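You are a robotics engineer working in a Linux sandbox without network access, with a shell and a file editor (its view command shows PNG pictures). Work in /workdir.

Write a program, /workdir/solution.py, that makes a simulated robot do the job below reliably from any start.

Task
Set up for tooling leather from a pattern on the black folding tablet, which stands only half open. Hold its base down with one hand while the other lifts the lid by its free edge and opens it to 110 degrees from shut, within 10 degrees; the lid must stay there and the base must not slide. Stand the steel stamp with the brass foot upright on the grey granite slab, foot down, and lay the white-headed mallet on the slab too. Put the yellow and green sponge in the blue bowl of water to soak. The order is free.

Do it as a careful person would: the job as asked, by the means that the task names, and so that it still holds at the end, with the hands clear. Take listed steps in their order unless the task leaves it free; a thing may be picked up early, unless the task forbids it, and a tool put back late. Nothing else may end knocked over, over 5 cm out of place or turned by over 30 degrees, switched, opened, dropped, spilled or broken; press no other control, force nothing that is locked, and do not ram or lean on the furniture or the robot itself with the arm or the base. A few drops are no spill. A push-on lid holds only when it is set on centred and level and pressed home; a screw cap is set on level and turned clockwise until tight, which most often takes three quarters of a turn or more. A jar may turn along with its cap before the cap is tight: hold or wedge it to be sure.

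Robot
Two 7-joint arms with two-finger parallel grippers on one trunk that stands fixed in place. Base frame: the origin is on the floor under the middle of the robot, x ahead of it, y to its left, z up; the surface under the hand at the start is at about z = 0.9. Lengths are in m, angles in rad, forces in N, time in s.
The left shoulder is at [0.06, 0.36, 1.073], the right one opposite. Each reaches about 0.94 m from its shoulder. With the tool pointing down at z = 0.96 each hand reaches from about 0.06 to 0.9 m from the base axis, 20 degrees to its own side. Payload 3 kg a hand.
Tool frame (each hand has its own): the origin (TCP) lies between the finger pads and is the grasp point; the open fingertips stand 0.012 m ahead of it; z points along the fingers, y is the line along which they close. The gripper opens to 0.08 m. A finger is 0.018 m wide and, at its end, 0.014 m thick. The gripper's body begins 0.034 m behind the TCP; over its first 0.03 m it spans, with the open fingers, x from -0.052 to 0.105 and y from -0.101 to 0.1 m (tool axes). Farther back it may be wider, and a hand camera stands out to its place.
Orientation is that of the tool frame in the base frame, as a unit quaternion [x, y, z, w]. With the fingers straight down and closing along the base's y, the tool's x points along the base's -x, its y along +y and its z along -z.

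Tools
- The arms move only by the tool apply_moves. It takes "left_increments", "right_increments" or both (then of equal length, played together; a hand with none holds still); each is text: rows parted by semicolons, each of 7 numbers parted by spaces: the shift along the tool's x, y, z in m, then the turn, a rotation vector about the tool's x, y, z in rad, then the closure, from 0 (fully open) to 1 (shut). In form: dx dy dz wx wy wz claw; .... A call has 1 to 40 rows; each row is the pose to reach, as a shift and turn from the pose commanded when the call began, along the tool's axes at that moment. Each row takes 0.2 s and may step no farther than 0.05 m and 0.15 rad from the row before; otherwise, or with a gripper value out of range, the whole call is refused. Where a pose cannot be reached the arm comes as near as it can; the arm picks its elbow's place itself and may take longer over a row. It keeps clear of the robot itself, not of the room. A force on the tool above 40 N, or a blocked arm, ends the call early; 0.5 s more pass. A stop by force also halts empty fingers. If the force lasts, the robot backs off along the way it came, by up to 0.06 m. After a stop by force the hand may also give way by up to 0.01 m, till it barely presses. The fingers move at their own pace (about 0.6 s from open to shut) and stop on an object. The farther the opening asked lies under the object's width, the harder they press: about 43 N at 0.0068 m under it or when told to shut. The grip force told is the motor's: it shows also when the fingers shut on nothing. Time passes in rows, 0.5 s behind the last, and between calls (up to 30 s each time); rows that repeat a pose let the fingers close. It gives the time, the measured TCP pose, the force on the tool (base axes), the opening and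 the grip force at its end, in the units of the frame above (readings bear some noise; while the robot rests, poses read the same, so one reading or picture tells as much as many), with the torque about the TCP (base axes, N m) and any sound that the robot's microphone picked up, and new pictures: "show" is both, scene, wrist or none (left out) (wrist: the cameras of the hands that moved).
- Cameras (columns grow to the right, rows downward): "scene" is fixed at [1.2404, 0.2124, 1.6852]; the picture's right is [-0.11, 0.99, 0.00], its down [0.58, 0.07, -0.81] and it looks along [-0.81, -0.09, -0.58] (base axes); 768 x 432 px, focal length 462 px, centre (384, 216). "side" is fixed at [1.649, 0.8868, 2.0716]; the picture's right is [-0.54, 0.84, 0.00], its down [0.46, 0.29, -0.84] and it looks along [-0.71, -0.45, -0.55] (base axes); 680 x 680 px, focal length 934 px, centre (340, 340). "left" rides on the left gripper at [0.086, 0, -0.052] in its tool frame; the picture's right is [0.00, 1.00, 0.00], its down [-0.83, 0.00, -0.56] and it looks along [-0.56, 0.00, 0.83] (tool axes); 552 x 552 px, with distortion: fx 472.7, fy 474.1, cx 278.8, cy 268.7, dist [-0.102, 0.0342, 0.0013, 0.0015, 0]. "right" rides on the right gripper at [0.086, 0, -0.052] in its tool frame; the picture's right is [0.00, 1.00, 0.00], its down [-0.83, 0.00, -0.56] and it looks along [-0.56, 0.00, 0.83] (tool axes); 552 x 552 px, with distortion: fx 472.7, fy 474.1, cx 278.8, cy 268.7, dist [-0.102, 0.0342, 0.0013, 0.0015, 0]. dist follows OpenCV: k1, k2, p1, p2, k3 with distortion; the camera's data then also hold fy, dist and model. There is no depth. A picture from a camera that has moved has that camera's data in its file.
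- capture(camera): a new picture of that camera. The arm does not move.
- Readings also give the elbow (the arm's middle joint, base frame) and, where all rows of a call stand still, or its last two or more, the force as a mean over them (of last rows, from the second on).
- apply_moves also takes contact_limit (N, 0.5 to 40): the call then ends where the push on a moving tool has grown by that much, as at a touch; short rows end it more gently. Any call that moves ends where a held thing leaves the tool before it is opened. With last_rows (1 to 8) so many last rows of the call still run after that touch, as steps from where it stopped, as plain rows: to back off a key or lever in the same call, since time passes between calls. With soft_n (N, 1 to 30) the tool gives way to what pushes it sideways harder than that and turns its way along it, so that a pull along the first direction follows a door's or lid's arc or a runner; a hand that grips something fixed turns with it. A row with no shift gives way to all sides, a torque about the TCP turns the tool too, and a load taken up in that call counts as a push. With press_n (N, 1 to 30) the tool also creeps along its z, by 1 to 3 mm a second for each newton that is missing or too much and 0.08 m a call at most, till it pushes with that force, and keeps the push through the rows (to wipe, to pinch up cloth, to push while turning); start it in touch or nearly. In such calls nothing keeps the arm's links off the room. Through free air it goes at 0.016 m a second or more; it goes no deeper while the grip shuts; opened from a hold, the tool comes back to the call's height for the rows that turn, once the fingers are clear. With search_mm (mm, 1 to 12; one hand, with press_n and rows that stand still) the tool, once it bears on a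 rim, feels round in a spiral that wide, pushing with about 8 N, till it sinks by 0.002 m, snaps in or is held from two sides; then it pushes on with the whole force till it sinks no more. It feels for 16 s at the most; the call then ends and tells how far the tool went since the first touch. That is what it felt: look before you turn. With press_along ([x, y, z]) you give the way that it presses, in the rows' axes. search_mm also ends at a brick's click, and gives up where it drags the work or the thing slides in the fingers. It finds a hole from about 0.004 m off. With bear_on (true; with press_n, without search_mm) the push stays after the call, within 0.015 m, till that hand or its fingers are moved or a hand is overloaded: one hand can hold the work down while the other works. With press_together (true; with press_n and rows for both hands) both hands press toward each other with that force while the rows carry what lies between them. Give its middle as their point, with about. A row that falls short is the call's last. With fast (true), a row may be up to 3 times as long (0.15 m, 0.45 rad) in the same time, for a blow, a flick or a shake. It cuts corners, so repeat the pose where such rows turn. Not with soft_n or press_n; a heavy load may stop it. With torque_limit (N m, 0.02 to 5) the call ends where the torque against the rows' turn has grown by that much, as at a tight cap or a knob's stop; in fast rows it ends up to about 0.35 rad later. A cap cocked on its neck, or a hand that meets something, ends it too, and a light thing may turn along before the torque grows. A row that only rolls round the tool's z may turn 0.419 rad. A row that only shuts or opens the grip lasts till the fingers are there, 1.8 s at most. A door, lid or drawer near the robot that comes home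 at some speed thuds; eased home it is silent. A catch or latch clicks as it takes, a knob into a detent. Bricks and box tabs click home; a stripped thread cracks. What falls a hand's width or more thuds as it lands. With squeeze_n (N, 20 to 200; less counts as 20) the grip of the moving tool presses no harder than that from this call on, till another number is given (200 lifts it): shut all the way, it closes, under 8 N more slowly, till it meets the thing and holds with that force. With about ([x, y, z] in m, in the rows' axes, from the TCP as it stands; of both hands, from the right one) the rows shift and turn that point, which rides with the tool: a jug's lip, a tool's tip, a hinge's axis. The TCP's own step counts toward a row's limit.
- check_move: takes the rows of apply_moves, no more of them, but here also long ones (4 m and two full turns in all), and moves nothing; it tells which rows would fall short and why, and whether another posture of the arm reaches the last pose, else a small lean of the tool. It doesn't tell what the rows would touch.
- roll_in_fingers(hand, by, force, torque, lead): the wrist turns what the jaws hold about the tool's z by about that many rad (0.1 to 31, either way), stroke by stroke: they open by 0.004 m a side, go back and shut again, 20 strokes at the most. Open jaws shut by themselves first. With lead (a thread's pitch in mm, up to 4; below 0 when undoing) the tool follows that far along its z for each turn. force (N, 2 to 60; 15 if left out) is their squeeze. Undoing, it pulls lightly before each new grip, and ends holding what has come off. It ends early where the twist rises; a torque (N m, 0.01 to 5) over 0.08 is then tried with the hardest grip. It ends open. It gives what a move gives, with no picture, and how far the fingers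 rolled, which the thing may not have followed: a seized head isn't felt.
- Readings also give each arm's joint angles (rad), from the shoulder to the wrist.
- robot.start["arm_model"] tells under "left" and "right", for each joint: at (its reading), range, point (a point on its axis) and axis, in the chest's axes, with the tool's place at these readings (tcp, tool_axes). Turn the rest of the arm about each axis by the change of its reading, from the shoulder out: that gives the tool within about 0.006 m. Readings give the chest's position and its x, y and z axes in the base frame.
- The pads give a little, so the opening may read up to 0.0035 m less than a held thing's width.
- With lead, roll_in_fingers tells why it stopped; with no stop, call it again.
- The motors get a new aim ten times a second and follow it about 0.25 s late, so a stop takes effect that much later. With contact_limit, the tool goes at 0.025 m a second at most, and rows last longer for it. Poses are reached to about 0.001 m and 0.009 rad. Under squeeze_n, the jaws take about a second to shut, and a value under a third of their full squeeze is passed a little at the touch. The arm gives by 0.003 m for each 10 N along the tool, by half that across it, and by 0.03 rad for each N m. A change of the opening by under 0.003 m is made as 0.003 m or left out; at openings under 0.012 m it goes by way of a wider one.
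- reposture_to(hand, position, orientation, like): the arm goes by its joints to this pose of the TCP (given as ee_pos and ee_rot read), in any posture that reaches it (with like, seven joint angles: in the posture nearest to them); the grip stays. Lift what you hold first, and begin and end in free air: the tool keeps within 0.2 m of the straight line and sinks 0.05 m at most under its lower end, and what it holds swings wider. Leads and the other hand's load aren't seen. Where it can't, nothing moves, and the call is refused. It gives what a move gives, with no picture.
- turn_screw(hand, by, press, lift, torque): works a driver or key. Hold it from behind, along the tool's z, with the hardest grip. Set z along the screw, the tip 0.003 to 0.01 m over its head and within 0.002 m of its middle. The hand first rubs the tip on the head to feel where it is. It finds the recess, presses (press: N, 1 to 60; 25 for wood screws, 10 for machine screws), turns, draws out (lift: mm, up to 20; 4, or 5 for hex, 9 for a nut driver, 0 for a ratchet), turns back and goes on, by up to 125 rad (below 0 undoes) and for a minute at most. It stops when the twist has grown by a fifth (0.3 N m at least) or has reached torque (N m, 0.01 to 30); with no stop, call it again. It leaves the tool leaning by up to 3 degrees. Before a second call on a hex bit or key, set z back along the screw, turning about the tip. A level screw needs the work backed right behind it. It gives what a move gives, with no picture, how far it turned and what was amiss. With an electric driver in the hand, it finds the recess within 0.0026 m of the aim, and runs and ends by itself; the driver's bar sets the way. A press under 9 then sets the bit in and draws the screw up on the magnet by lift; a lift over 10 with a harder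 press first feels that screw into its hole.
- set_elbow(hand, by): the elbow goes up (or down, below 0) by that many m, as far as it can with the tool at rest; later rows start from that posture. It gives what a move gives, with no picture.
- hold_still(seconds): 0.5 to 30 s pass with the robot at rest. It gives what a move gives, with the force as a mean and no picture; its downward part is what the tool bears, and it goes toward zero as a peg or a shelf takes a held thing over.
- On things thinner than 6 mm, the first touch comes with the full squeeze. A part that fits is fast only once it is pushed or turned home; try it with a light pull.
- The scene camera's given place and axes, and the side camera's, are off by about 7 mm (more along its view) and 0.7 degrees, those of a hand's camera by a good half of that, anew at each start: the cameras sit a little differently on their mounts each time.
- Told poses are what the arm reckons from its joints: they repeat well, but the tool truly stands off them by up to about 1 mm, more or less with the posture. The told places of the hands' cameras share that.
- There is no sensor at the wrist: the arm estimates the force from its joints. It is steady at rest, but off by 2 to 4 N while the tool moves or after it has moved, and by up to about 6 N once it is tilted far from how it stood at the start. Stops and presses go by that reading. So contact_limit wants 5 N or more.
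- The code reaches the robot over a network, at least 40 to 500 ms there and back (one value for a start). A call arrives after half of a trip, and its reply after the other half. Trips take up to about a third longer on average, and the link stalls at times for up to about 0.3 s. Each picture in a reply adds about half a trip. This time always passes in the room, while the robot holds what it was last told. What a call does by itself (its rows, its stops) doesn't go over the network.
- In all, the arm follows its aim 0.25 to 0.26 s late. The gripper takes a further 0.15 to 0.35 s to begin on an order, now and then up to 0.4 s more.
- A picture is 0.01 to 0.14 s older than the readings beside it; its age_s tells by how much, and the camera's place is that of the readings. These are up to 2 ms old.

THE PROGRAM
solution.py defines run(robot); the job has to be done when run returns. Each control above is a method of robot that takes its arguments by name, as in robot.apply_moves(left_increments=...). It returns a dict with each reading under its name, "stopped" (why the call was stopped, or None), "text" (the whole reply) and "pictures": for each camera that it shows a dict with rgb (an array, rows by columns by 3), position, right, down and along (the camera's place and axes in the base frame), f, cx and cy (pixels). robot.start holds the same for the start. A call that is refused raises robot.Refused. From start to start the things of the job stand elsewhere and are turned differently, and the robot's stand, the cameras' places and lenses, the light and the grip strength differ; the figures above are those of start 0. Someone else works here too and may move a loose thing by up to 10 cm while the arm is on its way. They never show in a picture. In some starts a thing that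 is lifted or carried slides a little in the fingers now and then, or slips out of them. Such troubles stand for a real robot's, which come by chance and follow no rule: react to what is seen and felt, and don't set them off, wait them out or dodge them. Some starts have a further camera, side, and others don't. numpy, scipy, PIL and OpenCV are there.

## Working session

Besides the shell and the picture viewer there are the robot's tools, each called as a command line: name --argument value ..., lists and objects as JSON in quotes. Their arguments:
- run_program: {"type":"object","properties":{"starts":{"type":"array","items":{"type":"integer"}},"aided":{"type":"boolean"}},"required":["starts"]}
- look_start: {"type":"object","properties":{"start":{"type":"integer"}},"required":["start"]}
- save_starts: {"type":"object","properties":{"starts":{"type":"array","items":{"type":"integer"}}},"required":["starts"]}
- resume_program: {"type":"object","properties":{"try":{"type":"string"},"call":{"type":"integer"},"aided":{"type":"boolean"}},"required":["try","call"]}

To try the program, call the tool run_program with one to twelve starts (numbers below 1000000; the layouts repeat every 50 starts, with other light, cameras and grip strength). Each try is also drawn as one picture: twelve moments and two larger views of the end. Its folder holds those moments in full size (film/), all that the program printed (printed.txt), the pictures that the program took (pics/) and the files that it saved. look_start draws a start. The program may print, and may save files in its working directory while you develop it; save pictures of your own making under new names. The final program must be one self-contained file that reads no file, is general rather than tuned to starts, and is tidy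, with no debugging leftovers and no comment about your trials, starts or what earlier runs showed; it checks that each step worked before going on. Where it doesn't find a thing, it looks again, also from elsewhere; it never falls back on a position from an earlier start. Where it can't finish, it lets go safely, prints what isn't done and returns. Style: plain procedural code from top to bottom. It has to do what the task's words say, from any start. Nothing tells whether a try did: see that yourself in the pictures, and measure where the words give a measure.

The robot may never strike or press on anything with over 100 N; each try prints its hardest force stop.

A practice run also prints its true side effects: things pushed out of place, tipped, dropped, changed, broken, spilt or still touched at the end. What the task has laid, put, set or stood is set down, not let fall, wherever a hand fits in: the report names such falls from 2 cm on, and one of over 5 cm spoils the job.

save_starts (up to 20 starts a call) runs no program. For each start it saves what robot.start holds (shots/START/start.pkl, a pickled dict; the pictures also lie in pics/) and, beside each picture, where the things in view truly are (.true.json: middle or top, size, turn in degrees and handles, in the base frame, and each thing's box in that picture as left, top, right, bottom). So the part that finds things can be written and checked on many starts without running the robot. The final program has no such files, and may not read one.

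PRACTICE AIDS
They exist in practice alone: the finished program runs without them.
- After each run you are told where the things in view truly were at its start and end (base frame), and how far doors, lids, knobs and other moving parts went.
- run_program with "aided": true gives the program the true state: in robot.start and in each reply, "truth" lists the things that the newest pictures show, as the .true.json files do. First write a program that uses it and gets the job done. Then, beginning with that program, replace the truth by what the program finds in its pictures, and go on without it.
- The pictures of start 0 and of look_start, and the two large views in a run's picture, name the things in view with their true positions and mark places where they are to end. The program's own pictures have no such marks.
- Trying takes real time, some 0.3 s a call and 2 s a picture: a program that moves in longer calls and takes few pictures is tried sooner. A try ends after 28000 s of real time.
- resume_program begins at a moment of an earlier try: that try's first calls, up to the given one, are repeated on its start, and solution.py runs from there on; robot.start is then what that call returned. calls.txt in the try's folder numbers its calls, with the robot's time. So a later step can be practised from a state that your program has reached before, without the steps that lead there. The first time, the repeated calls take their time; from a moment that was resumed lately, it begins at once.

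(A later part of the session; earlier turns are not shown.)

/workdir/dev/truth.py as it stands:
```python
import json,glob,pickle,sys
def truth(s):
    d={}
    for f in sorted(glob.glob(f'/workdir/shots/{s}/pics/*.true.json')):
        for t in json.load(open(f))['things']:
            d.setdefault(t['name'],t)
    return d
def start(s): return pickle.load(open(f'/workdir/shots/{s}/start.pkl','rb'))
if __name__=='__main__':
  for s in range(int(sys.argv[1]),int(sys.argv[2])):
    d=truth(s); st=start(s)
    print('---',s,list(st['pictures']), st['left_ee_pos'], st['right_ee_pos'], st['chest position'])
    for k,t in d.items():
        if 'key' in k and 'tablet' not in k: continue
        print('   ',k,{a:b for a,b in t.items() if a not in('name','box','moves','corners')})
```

```bash
cd /workdir; cat > dev/table.py <<'EOF'
from truth import *
import numpy as np
for s in range(int(sys.argv[1]),int(sys.argv[2])):
    d=truth(s); st=start(s)
    def g(n,k='centre'):
        t=d.get(n)
        if t is None: return '  --  '
        p=t.get(k) or t.get('top')
        y=t.get('yaw')
        if 'corners' in t:
            c=np.array(t['corners']); e=c[1]-c[0]; y=np.degrees(np.arctan2(e[1],e[0]))
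        return f"{p[0]:.2f},{p[1]:+.2f}/{y:+4.0f}"
    print(f"{s:2d}",'S' if 'side' in st['pictures'] else '-', 'tab',g('keyboard tablet'),d['tablet lid']['now'],'stamp',g('rosette stamp')[:10],d['rosette stamp']['tilt'],'slab',g('granite tooling slab'),'mal',g('tooling mallet'),'sp',g('casing sponge'),'bowl',g('casing bowl')[:10], 'cam',np.round(st['pictures']['scene']['position'],2),int(st['pictures']['scene']['f']))
EOF
cd dev; python3 table.py 0 60
```

```text
 0 S tab 0.40,-0.10/ -90 59.8 stamp 0.50,+0.12 0 slab 0.66,+0.28/ -90 mal 0.62,-0.17/ -67 sp 0.30,-0.46/+102 bowl 0.51,+0.53 cam [1.24 0.21 1.69] 461
 1 S tab 0.35,-0.12/ +95 59.8 stamp 0.26,+0.20 0 slab 0.60,+0.23/ -90 mal 0.56,-0.25/ -86 sp 0.28,-0.44/+146 bowl 0.31,+0.32 cam [-0.09 -0.    1.5 ] 303
 2 S tab 0.38,-0.13/+106 59.8 stamp 0.49,+0.18 0 slab 0.66,+0.28/ -90 mal 0.65,-0.15/ -98 sp 0.43,-0.40/+121 bowl 0.41,+0.54 cam [-0.08  0.01  1.51] 335
 3 S tab 0.37,-0.11/  -3 59.8 stamp 0.40,+0.05 0 slab 0.66,+0.28/ -90 mal 0.59,-0.13/ -91 sp 0.40,-0.59/+128 bowl 0.34,+0.53 cam [1.15 0.63 1.71] 521
 4 S tab 0.42,+0.01/ -96 59.8 stamp 0.47,+0.20 0 slab 0.70,+0.33/ -90 mal 0.70,-0.09/ -49 sp 0.41,-0.24/+110 bowl 0.39,+0.47 cam [ 1.56 -0.06  1.87] 580
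 5 S tab 0.35,-0.10/ -90 59.8 stamp 0.47,+0.08 0 slab 0.60,+0.28/ -90 mal 0.57,-0.14/ -73 sp 0.31,-0.35/ +94 bowl 0.36,+0.14 cam [1.04 0.02 1.73] 401
 6 S tab 0.38,-0.04/-106 59.8 stamp 0.32,+0.27 0 slab 0.66,+0.28/ -90 mal 0.65,-0.19/ -94 sp 0.40,-0.59/ +94 bowl 0.34,+0.53 cam [ 1.55 -0.01  1.99] 593
 7 S tab 0.35,-0.10/ -90 59.8 stamp 0.28,+0.17 0 slab 0.60,+0.28/ -90 mal 0.61,-0.17/-110 sp 0.35,-0.31/+153 bowl 0.41,+0.43 cam [1.45 0.28 1.89] 593
 8 S tab 0.35,-0.10/ -90 59.8 stamp 0.32,+0.19 0 slab 0.60,+0.28/ -90 mal 0.63,-0.18/ +67 sp 0.44,-0.61/+142 bowl 0.35,+0.49 cam [1.06 0.56 1.72] 493
 9 S tab 0.39,-0.13/ -92 59.8 stamp 0.34,+0.10 0 slab 0.66,+0.28/ -90 mal 0.67,-0.29/  -1 sp 0.38,-0.55/+146 bowl 0.41,+0.48 cam [1.52 0.33 1.91] 593
10 S tab 0.39,-0.13/ -87 59.8 stamp 0.51,+0.17 0 slab 0.66,+0.23/ -90 mal 0.67,-0.25/  +0 sp 0.38,-0.58/+107 bowl 0.38,+0.12 cam [0.75 0.35 1.95] 388
11 S tab 0.40,-0.15/ -90 59.8 stamp 0.39,+0.10 0 slab 0.66,+0.23/ -90 mal 0.68,-0.26/-103 sp 0.45,-0.53/+173 bowl 0.46,+0.43 cam [1.05 0.13 1.91] 417
12 S tab 0.45,-0.05/ -90 59.8 stamp 0.45,+0.21 0 slab 0.70,+0.33/ -90 mal 0.68,-0.16/ +68 sp 0.51,-0.52/+121 bowl 0.44,+0.33 cam [ 1.3  -0.03  1.67] 465
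13 S tab 0.38,-0.02/ -88 59.8 stamp 0.44,+0.20 0 slab 0.66,+0.28/ -90 mal 0.57,-0.27/  +3 sp 0.38,-0.43/ +96 bowl 0.43,+0.37 cam [ 1.04 -0.02  1.82] 396
14 S tab 0.40,-0.10/ -90 59.8 stamp 0.35,+0.22 0 slab 0.66,+0.28/ -90 mal 0.67,-0.20/  +0 sp 0.41,-0.61/+104 bowl 0.38,+0.38 cam [ 1.29 -0.07  1.68] 463
15 S tab 0.50,-0.17/ +33 59.8 stamp 0.38,+0.34 0 slab 0.76,+0.28/ -90 mal 0.74,-0.19/ +89 sp 0.60,-0.47/+171 bowl 0.49,+0.17 cam [1.3  0.64 1.97] 593
16 S tab 0.37,+0.02/  +3 59.8 stamp 0.47,+0.36 0 slab 0.66,+0.28/ -90 mal 0.64,-0.15/-122 sp 0.34,-0.44/+120 bowl 0.45,+0.54 cam [0.76 0.89 1.71] 419
17 S tab 0.48,+0.02/ +82 59.8 stamp 0.39,+0.36 0 slab 0.76,+0.38/ -90 mal 0.71,-0.09/ -94 sp 0.56,-0.51/+111 bowl 0.52,+0.45 cam [-0.08  0.    1.51] 267
18 S tab 0.35,-0.10/ -90 59.8 stamp 0.27,+0.20 0 slab 0.60,+0.28/ -90 mal 0.67,-0.20/ -90 sp 0.34,-0.34/+166 bowl 0.35,+0.47 cam [1.13 0.01 1.81] 440
19 S tab 0.39,-0.11/ +95 59.8 stamp 0.39,+0.14 0 slab 0.66,+0.33/ -90 mal 0.64,-0.15/+113 sp 0.48,-0.40/ +90 bowl 0.40,+0.48 cam [1.27 0.73 1.96] 593
20 S tab 0.40,-0.05/ -90 59.8 stamp 0.42,+0.28 0 slab 0.66,+0.33/ -90 mal 0.65,-0.09/ +52 sp 0.46,-0.33/+164 bowl 0.45,+0.58 cam [0.91 0.57 1.91] 432
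21 S tab 0.38,-0.18/  +5 59.8 stamp 0.42,+0.11 0 slab 0.60,+0.23/ -90 mal 0.65,-0.23/ +87 sp 0.30,-0.58/+107 bowl 0.40,+0.42 cam [ 1.28 -0.01  1.76] 559
22 S tab 0.32,-0.09/  -1 59.8 stamp 0.37,+0.12 0 slab 0.60,+0.28/ -90 mal 0.62,-0.20/  +0 sp 0.39,-0.46/+134 bowl 0.30,+0.42 cam [1.47 1.07 2.05] 593
23 S tab 0.40,-0.10/ -90 59.8 stamp 0.49,+0.22 0 slab 0.66,+0.28/ -90 mal 0.67,-0.14/-120 sp 0.48,-0.40/+104 bowl 0.42,+0.40 cam [ 0.94 -0.62  1.63] 410
24 S tab 0.41,-0.04/+170 59.8 stamp 0.31,+0.26 0 slab 0.66,+0.28/ -90 mal 0.73,-0.20/ -93 sp 0.51,-0.37/ +93 bowl 0.37,+0.53 cam [ 0.34 -0.73  1.77] 443
25 S tab 0.36,-0.11/ -79 59.8 stamp 0.48,+0.13 0 slab 0.66,+0.28/ -90 mal 0.71,-0.20/ -87 sp 0.38,-0.47/+101 bowl 0.44,+0.46 cam [ 0.65 -0.69  1.82] 452
26 S tab 0.39,-0.10/ +21 59.8 stamp 0.39,+0.16 0 slab 0.66,+0.23/ -90 mal 0.67,-0.20/ +68 sp 0.39,-0.60/+143 bowl 0.34,+0.38 cam [0.84 0.74 1.67] 495
27 S tab 0.40,-0.15/ -90 59.8 stamp 0.41,+0.03 0 slab 0.66,+0.23/ -90 mal 0.69,-0.22/ +73 sp 0.31,-0.37/+111 bowl 0.40,+0.32 cam [ 1.5  -0.04  1.9 ] 593
28 S tab 0.44,-0.15/ -91 59.8 stamp 0.47,+0.05 0 slab 0.70,+0.28/ -90 mal 0.72,-0.20/  +0 sp 0.36,-0.37/+121 bowl 0.38,+0.18 cam [0.53 0.82 1.63] 450
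29 S tab 0.40,-0.10/ -90 59.8 stamp 0.30,+0.34 0 slab 0.66,+0.28/ -90 mal 0.72,-0.15/ +96 sp 0.39,-0.55/+115 bowl 0.43,+0.36 cam [1.09 0.14 1.84] 407
30 S tab 0.45,-0.10/ -90 59.8 stamp 0.38,+0.12 0 slab 0.70,+0.28/ -90 mal 0.71,-0.29/  -2 sp 0.55,-0.57/+165 bowl 0.49,+0.41 cam [ 1.14 -0.21  1.93] 400
31 S tab 0.42,-0.08/ +78 59.8 stamp 0.55,+0.11 0 slab 0.70,+0.33/ -90 mal 0.70,-0.16/-103 sp 0.50,-0.47/+174 bowl 0.47,+0.55 cam [1.   0.52 1.95] 477
32 S tab 0.43,-0.18/ -87 59.8 stamp 0.42,+0.16 0 slab 0.70,+0.23/ -90 mal 0.73,-0.25/ +89 sp 0.46,-0.50/+123 bowl 0.47,+0.33 cam [ 0.79 -0.74  2.23] 498
33 S tab 0.40,-0.15/ -90 59.8 stamp 0.34,+0.27 0 slab 0.66,+0.23/ -90 mal 0.65,-0.22/ +42 sp 0.49,-0.58/+158 bowl 0.43,+0.50 cam [ 1.4  -0.05  2.19] 592
34 S tab 0.32,-0.06/ +79 59.8 stamp 0.34,+0.25 0 slab 0.60,+0.28/ -90 mal 0.57,-0.19/-118 sp 0.45,-0.41/+178 bowl 0.40,+0.49 cam [-0.08  0.01  1.51] 313
35 S tab 0.40,-0.10/ -90 59.8 stamp 0.49,+0.15 0 slab 0.66,+0.28/ -90 mal 0.59,-0.17/ -85 sp 0.45,-0.60/+165 bowl 0.36,+0.50 cam [1.51 0.44 1.93] 593
36 S tab 0.36,+0.03/ -84 59.8 stamp 0.48,+0.39 0 slab 0.66,+0.38/ -90 mal 0.59,-0.02/ -90 sp 0.34,-0.48/+174 bowl 0.38,+0.50 cam [1.18 0.33 1.68] 424
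37 S tab 0.32,-0.15/ -96 59.8 stamp 0.39,+0.25 0 slab 0.60,+0.28/ -90 mal 0.64,-0.14/ +93 sp 0.43,-0.47/+107 bowl 0.35,+0.38 cam [1.31 0.33 1.99] 550
38 S tab 0.46,-0.12/ -88 59.8 stamp 0.46,+0.08 0 slab 0.70,+0.33/ -90 mal 0.65,-0.07/ +92 sp 0.47,-0.38/+150 bowl 0.49,+0.45 cam [1.16 0.3  1.74] 408
39 S tab 0.44,-0.08/ +91 59.8 stamp 0.53,+0.38 0 slab 0.70,+0.28/ -90 mal 0.74,-0.20/ -89 sp 0.53,-0.32/+131 bowl 0.39,+0.50 cam [1.07 0.56 1.82] 501
40 S tab 0.37,-0.06/ -98 59.8 stamp 0.51,+0.22 0 slab 0.66,+0.33/ -90 mal 0.68,-0.11/-112 sp 0.40,-0.37/+164 bowl 0.34,+0.46 cam [1.31 0.02 2.11] 535
41 S tab 0.44,-0.17/ +97 59.8 stamp 0.46,+0.13 0 slab 0.70,+0.23/ -90 mal 0.66,-0.24/ -78 sp 0.38,-0.41/+108 bowl 0.47,+0.34 cam [ 0.45 -1.14  1.77] 593
42 S tab 0.37,-0.15/ -82 59.8 stamp 0.51,+0.16 0 slab 0.66,+0.17/ -90 mal 0.64,-0.28/ -70 sp 0.37,-0.44/ +98 bowl 0.39,+0.42 cam [1.23 0.06 1.7 ] 453
43 S tab 0.33,-0.13/+169 59.8 stamp 0.35,+0.28 0 slab 0.60,+0.33/ -90 mal 0.63,-0.16/+107 sp 0.28,-0.56/+105 bowl 0.33,+0.54 cam [ 0.9  -0.81  1.67] 479
44 S tab 0.45,-0.15/ -90 59.8 stamp 0.53,+0.34 0 slab 0.70,+0.23/ -90 mal 0.63,-0.18/ -92 sp 0.38,-0.39/+166 bowl 0.57,+0.47 cam [ 0.68 -0.68  1.72] 419
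45 S tab 0.42,-0.16/+103 59.8 stamp 0.34,+0.20 0 slab 0.70,+0.23/ -90 mal 0.70,-0.25/-125 sp 0.37,-0.57/+144 bowl 0.37,+0.34 cam [-0.07 -0.01  1.52] 303
46 S tab 0.33,-0.04/  +6 59.8 stamp 0.31,+0.22 0 slab 0.60,+0.23/ -90 mal 0.67,-0.23/ -87 sp 0.38,-0.47/ +98 bowl 0.35,+0.46 cam [1.52 0.19 1.9 ] 593
47 S tab 0.35,-0.15/ -90 59.8 stamp 0.33,+0.09 0 slab 0.60,+0.23/ -90 mal 0.63,-0.22/ +91 sp 0.39,-0.50/+115 bowl 0.38,+0.45 cam [ 1.17 -0.19  1.71] 520
48 S tab 0.31,-0.02/ +92 59.8 stamp 0.40,+0.41 0 slab 0.60,+0.28/ -90 mal 0.56,-0.15/ +75 sp 0.39,-0.50/+163 bowl 0.30,+0.53 cam [-0.09  0.01  1.5 ] 268
49 S tab 0.38,-0.02/ -83 59.8 stamp 0.38,+0.39 0 slab 0.66,+0.33/ -90 mal 0.60,-0.15/ +85 sp 0.37,-0.28/+139 bowl 0.38,+0.57 cam [1.02 0.6  2.27] 554
50 S tab 0.40,-0.10/ -90 59.8 stamp 0.50,+0.12 0 slab 0.66,+0.28/ -90 mal 0.62,-0.17/ -67 sp 0.30,-0.46/+102 bowl 0.51,+0.53 cam [1.14 0.32 1.78] 437
51 S tab 0.35,-0.12/ +95 59.8 stamp 0.26,+0.20 0 slab 0.60,+0.23/ -90 mal 0.56,-0.25/ -86 sp 0.28,-0.44/+146 bowl 0.31,+0.32 cam [-0.08  0.    1.51] 326
52 S tab 0.38,-0.13/+106 59.8 stamp 0.49,+0.18 0 slab 0.66,+0.28/ -90 mal 0.65,-0.15/ -98 sp 0.43,-0.40/+121 bowl 0.41,+0.54 cam [ 0.41 -1.03  1.96] 593
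53 S tab 0.37,-0.11/  -3 59.8 stamp 0.40,+0.05 0 slab 0.66,+0.28/ -90 mal 0.59,-0.13/ -91 sp 0.40,-0.59/+128 bowl 0.34,+0.53 cam [1.2  0.56 1.72] 518
54 S tab 0.42,+0.01/ -96 59.8 stamp 0.47,+0.20 0 slab 0.70,+0.33/ -90 mal 0.70,-0.09/ -49 sp 0.41,-0.24/+110 bowl 0.39,+0.47 cam [1.19 0.   1.79] 398
55 S tab 0.35,-0.10/ -90 59.8 stamp 0.47,+0.08 0 slab 0.60,+0.28/ -90 mal 0.57,-0.14/ -73 sp 0.31,-0.35/ +94 bowl 0.36,+0.14 cam [1.05 0.26 1.66] 395
56 S tab 0.38,-0.04/-106 59.8 stamp 0.32,+0.27 0 slab 0.66,+0.28/ -90 mal 0.65,-0.19/ -94 sp 0.40,-0.59/ +94 bowl 0.34,+0.53 cam [ 1.3  -0.06  1.73] 498
57 S tab 0.35,-0.10/ -90 59.8 stamp 0.28,+0.17 0 slab 0.60,+0.28/ -90 mal 0.61,-0.17/-110 sp 0.35,-0.31/+153 bowl 0.41,+0.43 cam [1.01 0.63 2.19] 569
58 S tab 0.35,-0.10/ -90 59.8 stamp 0.32,+0.19 0 slab 0.60,+0.28/ -90 mal 0.63,-0.18/ +67 sp 0.44,-0.61/+142 bowl 0.35,+0.49 cam [1.09 0.27 1.89] 449
59 S tab 0.39,-0.13/ -92 59.8 stamp 0.34,+0.10 0 slab 0.66,+0.28/ -90 mal 0.67,-0.29/  -1 sp 0.38,-0.55/+146 bowl 0.41,+0.48 cam [ 1.6  -0.09  1.86] 593
```

```bash
cd /workdir/dev; cat > mont.py <<'EOF'
import sys,cv2,numpy as np
from truth import *
def montage(ims,cols,w=None):
    if w: ims=[cv2.resize(i,(w,int(i.shape[0]*w/i.shape[1])),interpolation=cv2.INTER_AREA) for i in ims]
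    H=max(i.shape[0] for i in ims);W=max(i.shape[1] for i in ims)
    rows=(len(ims)+cols-1)//cols
    M=np.zeros((rows*H,cols*W,3),np.uint8)
    for k,i in enumerate(ims):
        M[(k//cols)*H:(k//cols)*H+i.shape[0],(k%cols)*W:(k%cols)*W+i.shape[1]]=i
    return M
if __name__=='__main__':
    cam=sys.argv[1]; ss=[int(a) for a in sys.argv[4:]]
    ims=[]
    for s in ss:
        im=start(s)['pictures'][cam]['rgb'][:,:,::-1].copy()
        cv2.putText(im,str(s),(5,25),0,0.9,(0,255,255),2); ims.append(im)
    cv2.imwrite('m.png',montage(ims,int(sys.argv[2]),int(sys.argv[3])))
EOF
python3 mont.py scene 3 640 1 2 3 4 10 15 16 23 24 28 32 41; python3 -c "
from truth import *
for s in range(60):
    p=start(s)['pictures']; print(s,{k:(v['rgb'].shape[:2],round(v['f'])) for k,v in p.items()}) if s<6 else None
"
```

```text
0 {'scene': ((432, 768), 462), 'right': ((552, 552), 473), 'left': ((552, 552), 473), 'side': ((680, 680), 934)}
1 {'scene': ((432, 768), 304), 'right': ((552, 552), 473), 'left': ((552, 552), 473), 'side': ((680, 680), 627)}
2 {'scene': ((432, 768), 336), 'right': ((552, 552), 473), 'left': ((552, 552), 473), 'side': ((680, 680), 607)}
3 {'scene': ((432, 768), 521), 'right': ((552, 552), 473), 'left': ((552, 552), 473), 'side': ((680, 680), 599)}
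4 {'scene': ((432, 768), 581), 'right': ((552, 552), 473), 'left': ((552, 552), 473), 'side': ((680, 680), 934)}
5 {'scene': ((432, 768), 401), 'right': ((552, 552), 473), 'left': ((552, 552), 473), 'side': ((680, 680), 934)}
```

View /workdir/dev/m.png

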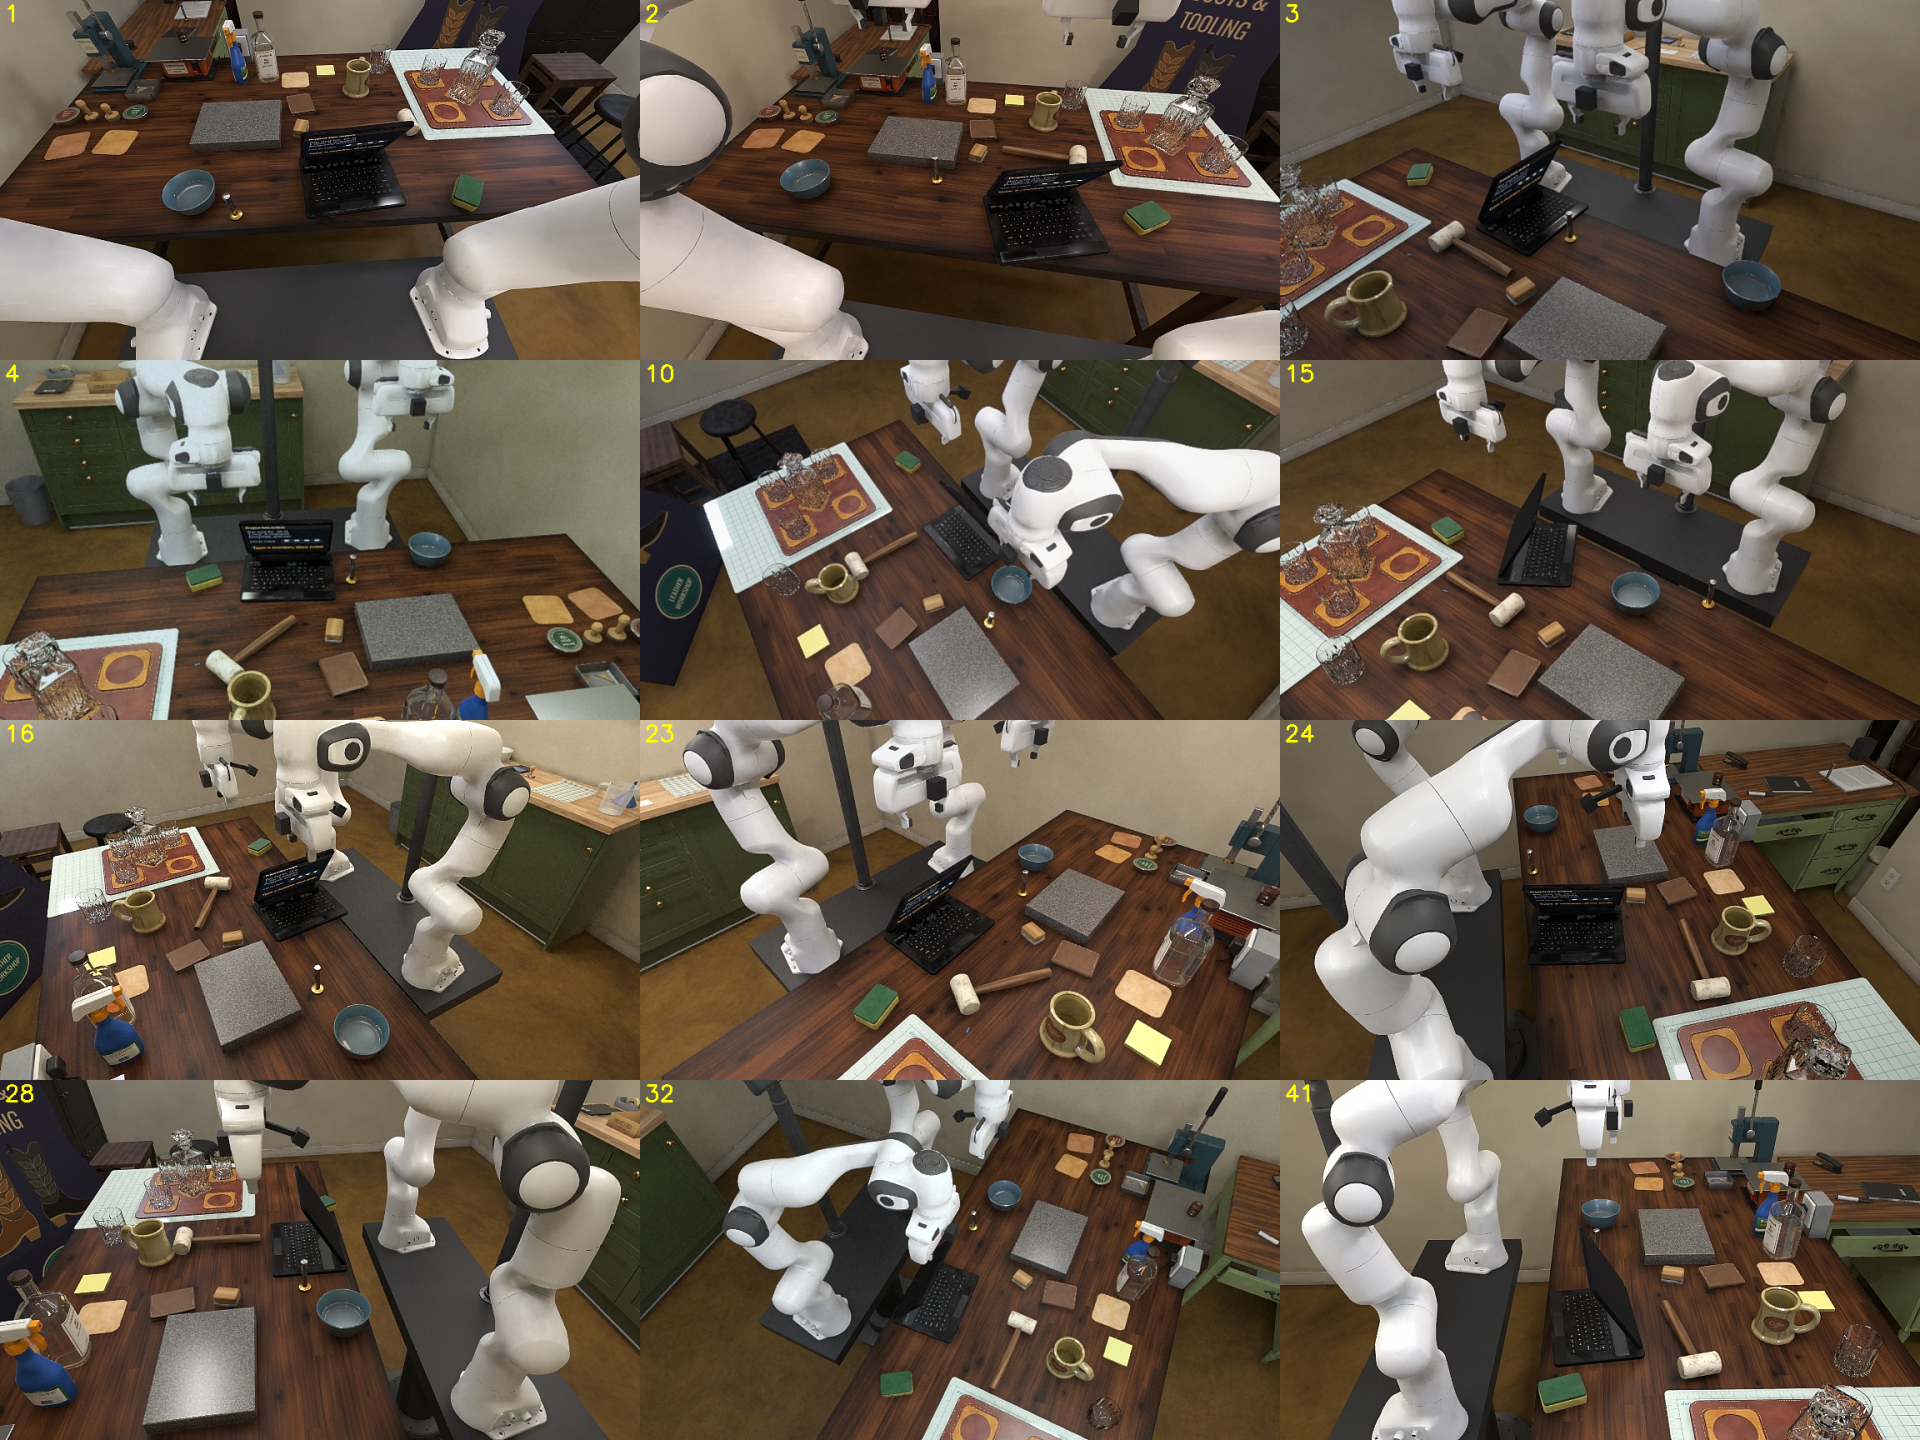

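```bash
cd /workdir; cat > solution.py <<'EOF'
import numpy as np, pickle, os, time, json
from scipy.spatial.transform import Rotation as Rot
S={}
def pose(h):
    r=S['r']; T=np.eye(4); T[:3,:3]=Rot.from_quat(r[h+'_ee_rot']).as_matrix(); T[:3,3]=r[h+'_ee_pos']; return T
def rows(h,T,g):
    D=np.linalg.inv(pose(h))@T; w=Rot.from_matrix(D[:3,:3]).as_rotvec(); t=D[:3,3]
    n=int(max(np.linalg.norm(t)/0.04,np.linalg.norm(w)/0.13))+1
    return ';'.join(' '.join('%.5f'%v for v in [*(t*k/n),*(w*k/n),g]) for k in range(1,n+1))
def move(robot,h,T,g=0,**k):
    t0=time.time()
    S['r']=robot.apply_moves(**{h+'_increments':rows(h,T,g)},**k)
    print(h,'err',np.round(pose(h)[:3,3]-T[:3,3],4),S['r']['stopped'],S['r'][h+'_joint angles'],round(time.time()-t0,2))
    return S['r']
def campose(p,yaw,pitch):
    R=Rot.from_euler('z',yaw,degrees=True).as_matrix()@Rot.from_euler('y',34.2-pitch,degrees=True).as_matrix()@np.diag([-1,1,-1.])
    T=np.eye(4); T[:3,:3]=R; T[:3,3]=np.array(p)-R@[0.086,0,-0.052]; return T
def run(robot):
    S['r']=robot.start
    print(os.getcwd(), [a for a in dir(robot) if not a.startswith('_')])
    r=move(robot,'left',campose([0.38,0.35,1.42],0,10),show='wrist')
    print(r['text']); print({k:v for k,v in r.items() if k not in('text','pictures','truth')})
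    move(robot,'right',campose([0.38,-0.40,1.42],0,10),show='wrist')
    move(robot,'right',campose([0.52,-0.1,1.26],0,0),show='wrist')
    move(robot,'right',campose([0.50,-0.18,1.13],0,34),show='wrist') if 0 else None
    move(robot,'right',campose([0.36,-0.46,1.3],0,0))
    move(robot,'right',campose([0.2,-0.46,1.1],0,30),show='wrist')
    move(robot,'left',campose([0.42,0.53,1.14],0,25),show='wrist')
    move(robot,'left',campose([0.46,0.32,1.12],-80,45),show='wrist')
    move(robot,'left',campose([0.46,0.32,1.3],-80,45))
    move(robot,'left',campose([0.62,0.12,1.2],-135,45),show='wrist')
    c=robot.check_move(left_increments='0 0 -0.3 0 0 0 0; 0 0 -0.9 0 0 0 0'); print(c)
    c=robot.capture(camera='left'); print({k:v for k,v in c.items() if k not in('pictures','truth')}, list(c['pictures']))
EOF
```

```text
(no output)
```

run_program --starts '[0]' --aided true

```text
start 0: the program ran to its end; ended at 21 s after 11 calls; force stops 0; side effects: none; picture: runs/004_start0/film.png
truly, at the start (base frame, m): keyboard tablet middle [0.4, -0.1, 0.913], turned -90.0 degrees; tablet lid middle [0.359, -0.1, 1.02], turned to 59.8 degrees (shut 0.0, open 126.0); rosette stamp middle [0.498, 0.124, 0.949], turned -2.0 degrees; granite tooling slab top [0.655, 0.275, 0.94], turned -90.0 degrees; tooling mallet middle [0.617, -0.171, 0.919], turned -67.0 degrees; casing sponge middle [0.298, -0.46, 0.916]; casing bowl middle [0.513, 0.534, 0.929], turned -172.0 degrees; command key middle [0.46, -0.152, 0.913], slid to -0.0 (shut 0.0, open 0.002); alt key middle [0.46, -0.171, 0.913], slid to -0.0 (shut 0.0, open 0.002); control key middle [0.46, -0.188, 0.913], slid to -0.0 (shut 0.0, open 0.002); function key middle [0.46, -0.205, 0.913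], slid to -0.0 (shut 0.0, open 0.002); x key middle [0.442, -0.154, 0.913], slid to -0.0 (shut 0.0, open 0.002); space key middle [0.46, -0.099, 0.913], slid to -0.0 (shut 0.0, open 0.002); c key middle [0.442, -0.136, 0.913], slid to -0.0 (shut 0.0, open 0.002); z key middle [0.442, -0.171, 0.913], slid to -0.0 (shut 0.0, open 0.002); v key middle [0.442, -0.119, 0.913], slid to -0.0 (shut 0.0, open 0.002)
truly, at the end (base frame, m): keyboard tablet middle [0.4, -0.1, 0.913], turned -90.0 degrees; tablet lid middle [0.359, -0.1, 1.02], turned to 59.8 degrees (shut 0.0, open 126.0); rosette stamp middle [0.498, 0.124, 0.949], turned -2.0 degrees; granite tooling slab top [0.655, 0.275, 0.94], turned -90.0 degrees; tooling mallet middle [0.617, -0.171, 0.919], turned -67.0 degrees; casing sponge middle [0.298, -0.46, 0.916]; casing bowl middle [0.513, 0.534, 0.929], turned -172.0 degrees; felt buffing block middle [0.625, 0.065, 0.916], turned -15.0 degrees; forward arrow key middle [0.46, 0.005, 0.913], slid to -0.0 (shut 0.0, open 0.002); down arrow key middle [0.46, -0.013, 0.913], slid to -0.0 (shut 0.0, open 0.002); slash key middle [0.442, 0.003, 0.913], slid to -0.0 (shut 0.0, open 0.002); backward arrow key middle [0.46, -0.03, 0.913], slid to -0.0 (shut 0.0, open 0.002); up arrow key middle [0.442, -0.016, 0.913], slid to -0.0 (shut 0.0, open 0.002); option key middle [0.46, -0.047, 0.913], slid to -0.0 (shut 0.0, open 0.002); enter key middle [0.424, -0.001, 0.913], slid to -0.0 (shut 0.0, open 0.002); dot key middle [0.442, -0.033, 0.913], slid to -0.0 (shut 0.0, open 0.002)
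truly, parts that move: tablet lid turns from 0 (shut) to 126 (open) degrees: 59.8 at the start, 59.8 to 59.8 on the way, 59.8 at the end; command key slides from 0 (shut) to 2 (open) mm: -0 at the start, -0 to -0 on the way, -0 at the end; alt key slides from 0 (shut) to 2 (open) mm: -0 at the start, -0 to -0 on the way, -0 at the end; control key slides from 0 (shut) to 2 (open) mm: -0 at the start, -0 to -0 on the way, -0 at the end; function key slides from 0 (shut) to 2 (open) mm: -0 at the start, -0 to -0 on the way, -0 at the end; x key slides from 0 (shut) to 2 (open) mm: -0 at the start, -0 to -0 on the way, -0 at the end; space key slides from 0 (shut) to 2 (open) mm: -0 at the start, -0 to -0 on the way, -0 at the end; c key slides from 0 (shut) to 2 (open) mm: -0 at the start, -0 to -0 on the way, -0 at the end
-1.0, 0.0], 'pivot': [0.301, -0.1, 0.921], 'now': 59.8, 'shut_open': [0.0, 126.0]}, {'name': 'rosette stamp', 'centre': [0.498, 0.124, 0.949], 'size': [0.034, 0.034, 0.099], 'yaw': -2.0, 'tilt': 0, 'foot_top_z': [0.9, 0.999]}, {'name': 'granite tooling slab', 'top': [0.655, 0.275, 0.94], 'size': [0.26, 0.19], 'yaw': -90.0}, {'name': 'tooling mallet', 'centre': [0.617, -0.171, 0.919], 'size': [0.265, 0.09, 0.05], 'yaw': -67.0, 'tilt': 3, 'foot_top_z': [0.887, 0.951], 'handles': [[0.591, -0.109, 0.915]]}, {'name': 'casing sponge', 'centre': [0.298, -0.46, 0.916], 'corners': [[0.337, -0.498, 0.903], [0.318, -0.41, 0.917], [0.259, -0.423, 0.929], [0.278, -0.51, 0.903]], 'top_z': 0.932}, {'name': 'casing bowl', 'centre': [0.513, 0.534, 0.929], 'size': [0.132, 0.129, 0.057], 'yaw': -172.0, 'tilt': 0, 'foot_top_z': [0.9, 0.957]}, {'name': 'felt buffing block', 'centre': [0.625, 0.065, 0.916], 'size': [0.062, 0.044, 0.032], 'yaw': -15.0, 'tilt': 0, 'foot_top_z':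 [0.9, 0.932]}, {'name': 'forward arrow key', 'centre': [0.46, 0.005, 0.913], 'handles': [[0.46, 0.005, 0.914]], 'moves': 'slides', 'axis': [0.0, 0.0, -1.0], 'now': -0.0, 'shut_open': [0.0, 0.002]}, {'name': 'down arrow key', 'centre': [0.46, -0.013, 0.913], 'handles': [[0.46, -0.013, 0.914]], 'moves': 'slides', 'axis': [0.0, 0.0, -1.0], 'now': -0.0, 'shut_open': [0.0, 0.002]}, {'name': 'slash key', 'centre': [0.442, 0.003, 0.913], 'handles': [[0.442, 0.003, 0.914]], 'moves': 'slides', 'axis': [0.0, 0.0, -1.0], 'now': -0.0, 'shut_open': [0.0, 0.002]}, {'name': 'backward arrow key', 'centre': [0.46, -0.03, 0.913], 'handles': [[0.46, -0.03, 0.914]], 'moves': 'slides', 'axis': [0.0, 0.0, -1.0], 'now': -0.0, 'shut_open': [0.0, 0.002]}, {'name': 'up arrow key', 'centre': [0.442, -0.016, 0.913], 'handles': [[0.442, -0.016, 0.914]], 'moves': 'slides', 'axis': [0.0, 0.0, -1.0], 'now': -0.0, 'shut_open': [0.0, 0.002]}, {'name': 'option key', 'centre': [0.46, -0.047, 0.913], 'handles': [[0.46, -0.047, 0.914]], 'moves': 'slides', 'axis': [0.0, 0.0, -1.0], 'now': -0.0, 'shut_open': [0.0, 0.002]}, {'name': 'enter key', 'centre': [0.424, -0.001, 0.913], 'handles': [[0.424, -0.001, 0.914]], 'moves': 'slides', 'axis': [0.0, 0.0, -1.0], 'now': -0.0, 'shut_open': [0.0, 0.002]}, {'name': 'dot key', 'centre': [0.442, -0.033, 0.913], 'handles': [[0.442, -0.033, 0.914]], 'moves': 'slides', 'axis': [0.0, 0.0, -1.0], 'now': -0.0, 'shut_open': [0.0, 0.002]}], 'pictures': {}}
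{'stopped': None, 'text': 'taken', 'taken': ''} ['left']
```

```bash
cd /workdir; ls runs/004_start0 runs/004_start0/pics; cut -c1-400 runs/004_start0/printed.txt | head -50; cat runs/004_start0/calls.txt | cut -c1-200; cd dev; python3 -c "
from mont import *
import glob
fs=sorted(glob.glob('../runs/004_start0/pics/*.png')); print(fs)
fs=[f for f in fs if '000_' not in f]
cv2.imwrite('m.png',montage([cv2.imread(f) for f in fs],3))"
```

```text
runs/004_start0:
calls.txt
film
film.png
pics
printed.txt
solution.py

runs/004_start0/pics:
000_left.json
000_left.png
000_right.json
000_right.png
000_scene.json
000_scene.png
000_side.json
000_side.png
001_left.json
001_left.png
002_right.json
002_right.png
003_right.json
003_right.png
006_right.json
006_right.png
007_left.json
007_left.png
009_left.json
009_left.png
011_left.json
011_left.png
014_left.json
014_left.png
/workdir/runs/004_start0 ['Refused', 'start']
left err [-0.      0.0003  0.0003] None [0.033, -0.183, -0.014, 1.536, 0.014, 2.206, 0.024] 3.33
time: 1.4
left_ee_pos: [0.4371, 0.3503, 1.3376]
left_ee_rot: [0.0, 0.978, -0.002, -0.207]
left_wrist_force: [0.9, -0.7, 0.0]
left_torque: [0.05, 0.14, -0.02]
left_gripper_width: 0.08
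left_grip_force: 0.0
left_joint angles: [0.033, -0.183, -0.014, 1.536, 0.014, 2.206, 0.024]
left_elbow: [0.0829, 0.3602, 1.399]
right_ee_pos: [0.5308, -0.1531, 1.2821]
right_ee_rot: [0.0, 1.0, 0.001, 0.0]
right_wrist_force: [0.0, -0.8, -1.3]
right_torque: [0.13, -0.08, 0.07]
right_gripper_width: 0.08
right_grip_force: 0.0
right_joint angles: [0.316, -0.12, 0.089, 1.665, 0.012, 1.597, 0.405]
right_elbow: [0.0989, -0.3389, 1.3972]
left joints allow a turn about the tool's z of: [3.665, -2.094]
chest position: [0.0001, -0.0002, 1.0731]
chest axes: [[1.0, 0.0001, -0.0001], [-0.0001, 1.0, 0.0002], [0.0001, -0.0002, 1.0]]
{'stopped': None, 'time': 1.4, 'left_ee_pos': [0.4371, 0.3503, 1.3376], 'left_ee_rot': [0.0, 0.978, -0.002, -0.207], 'left_wrist_force': [0.9, -0.7, 0.0], 'left_torque': [0.05, 0.14, -0.02], 'left_gripper_width': 0.08, 'left_grip_force': 0.0, 'left_joint angles': [0.033, -0.183, -0.014, 1.536, 0.014, 2.206, 0.024], 'left_elbow': [0.0829, 0.3602, 1.399], 'right_ee_pos': [0.5308, -0.1531, 1.2821], '
right err [-0.0008 -0.0001 -0.0001] None [0.126, -0.185, -0.178, 1.536, -0.059, 2.204, -0.066] 4.16
right err [-0.0011  0.0006 -0.0011] None [0.342, 0.436, 0.061, 1.197, 0.22, 2.061, 0.454] 4.26
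right err [ 0.0002 -0.0006  0.0001] None [0.035, -0.248, -0.213, 1.95, -0.15, 2.025, -0.182] 3.2
right err [ 0.0006 -0.0002 -0.0009] None [-0.075, -1.021, -0.311, 2.916, -0.291, 1.314, -0.145] 3.22
left err [-0.0007  0.0001  0.0003] None [-0.106, -0.152, -0.234, 2.201, -0.096, 1.25, -0.298] 4.51
left err [ 0.     -0.0001 -0.0004] None [0.354, -0.393, -0.096, 2.47, 0.157, 0.981, -1.218] 5.89
left err [0.0006 0.001  0.0004] None [0.349, -0.424, -0.096, 2.033, 0.138, 1.452, -1.136] 1.84
left err [-0.0005 -0.0006 -0.    ] None [0.527, 0.091, -0.03, 1.707, 0.182, 1.403, -1.899] 3.29
{'stopped': None, 'text': 'left hand would fall short: row 1, 2 (row 1: the arm is stretched; short by 0.094 m and 0.0 rad; no clear posture reaches the last pose from here)', 'left hand would fall short': 'row 1, 2 (row 1: the arm is stretched; short by 0.094 m and 0.0 rad; no clear posture reaches the last pose from here)', 'truth': [{'name': 'keyboard tablet', 'centre': [0.4, -0.1, 0.913], 'siz
{'stopped': None, 'text': 'taken', 'taken': ''} ['left']
1 1.4 s apply_moves
2 3.6 s apply_moves
3 6.2 s apply_moves
4 8.9 s apply_moves
5 10.8 s apply_moves
6 13.3 s apply_moves
7 16.4 s apply_moves
8 18.1 s apply_moves
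9 20.3 s apply_moves
10 20.5 s check_move
11 20.6 s capture
['../runs/004_start0/pics/000_left.png', '../runs/004_start0/pics/000_right.png', '../runs/004_start0/pics/000_scene.png', '../runs/004_start0/pics/000_side.png', '../runs/004_start0/pics/001_left.png', '../runs/004_start0/pics/002_right.png', '../runs/004_start0/pics/003_right.png', '../runs/004_start0/pics/006_right.png', '../runs/004_start0/pics/007_left.png', '../runs/004_start0/pics/009_left.png', '../runs/004_start0/pics/011_left.png', '../runs/004_start0/pics/014_left.png']
```

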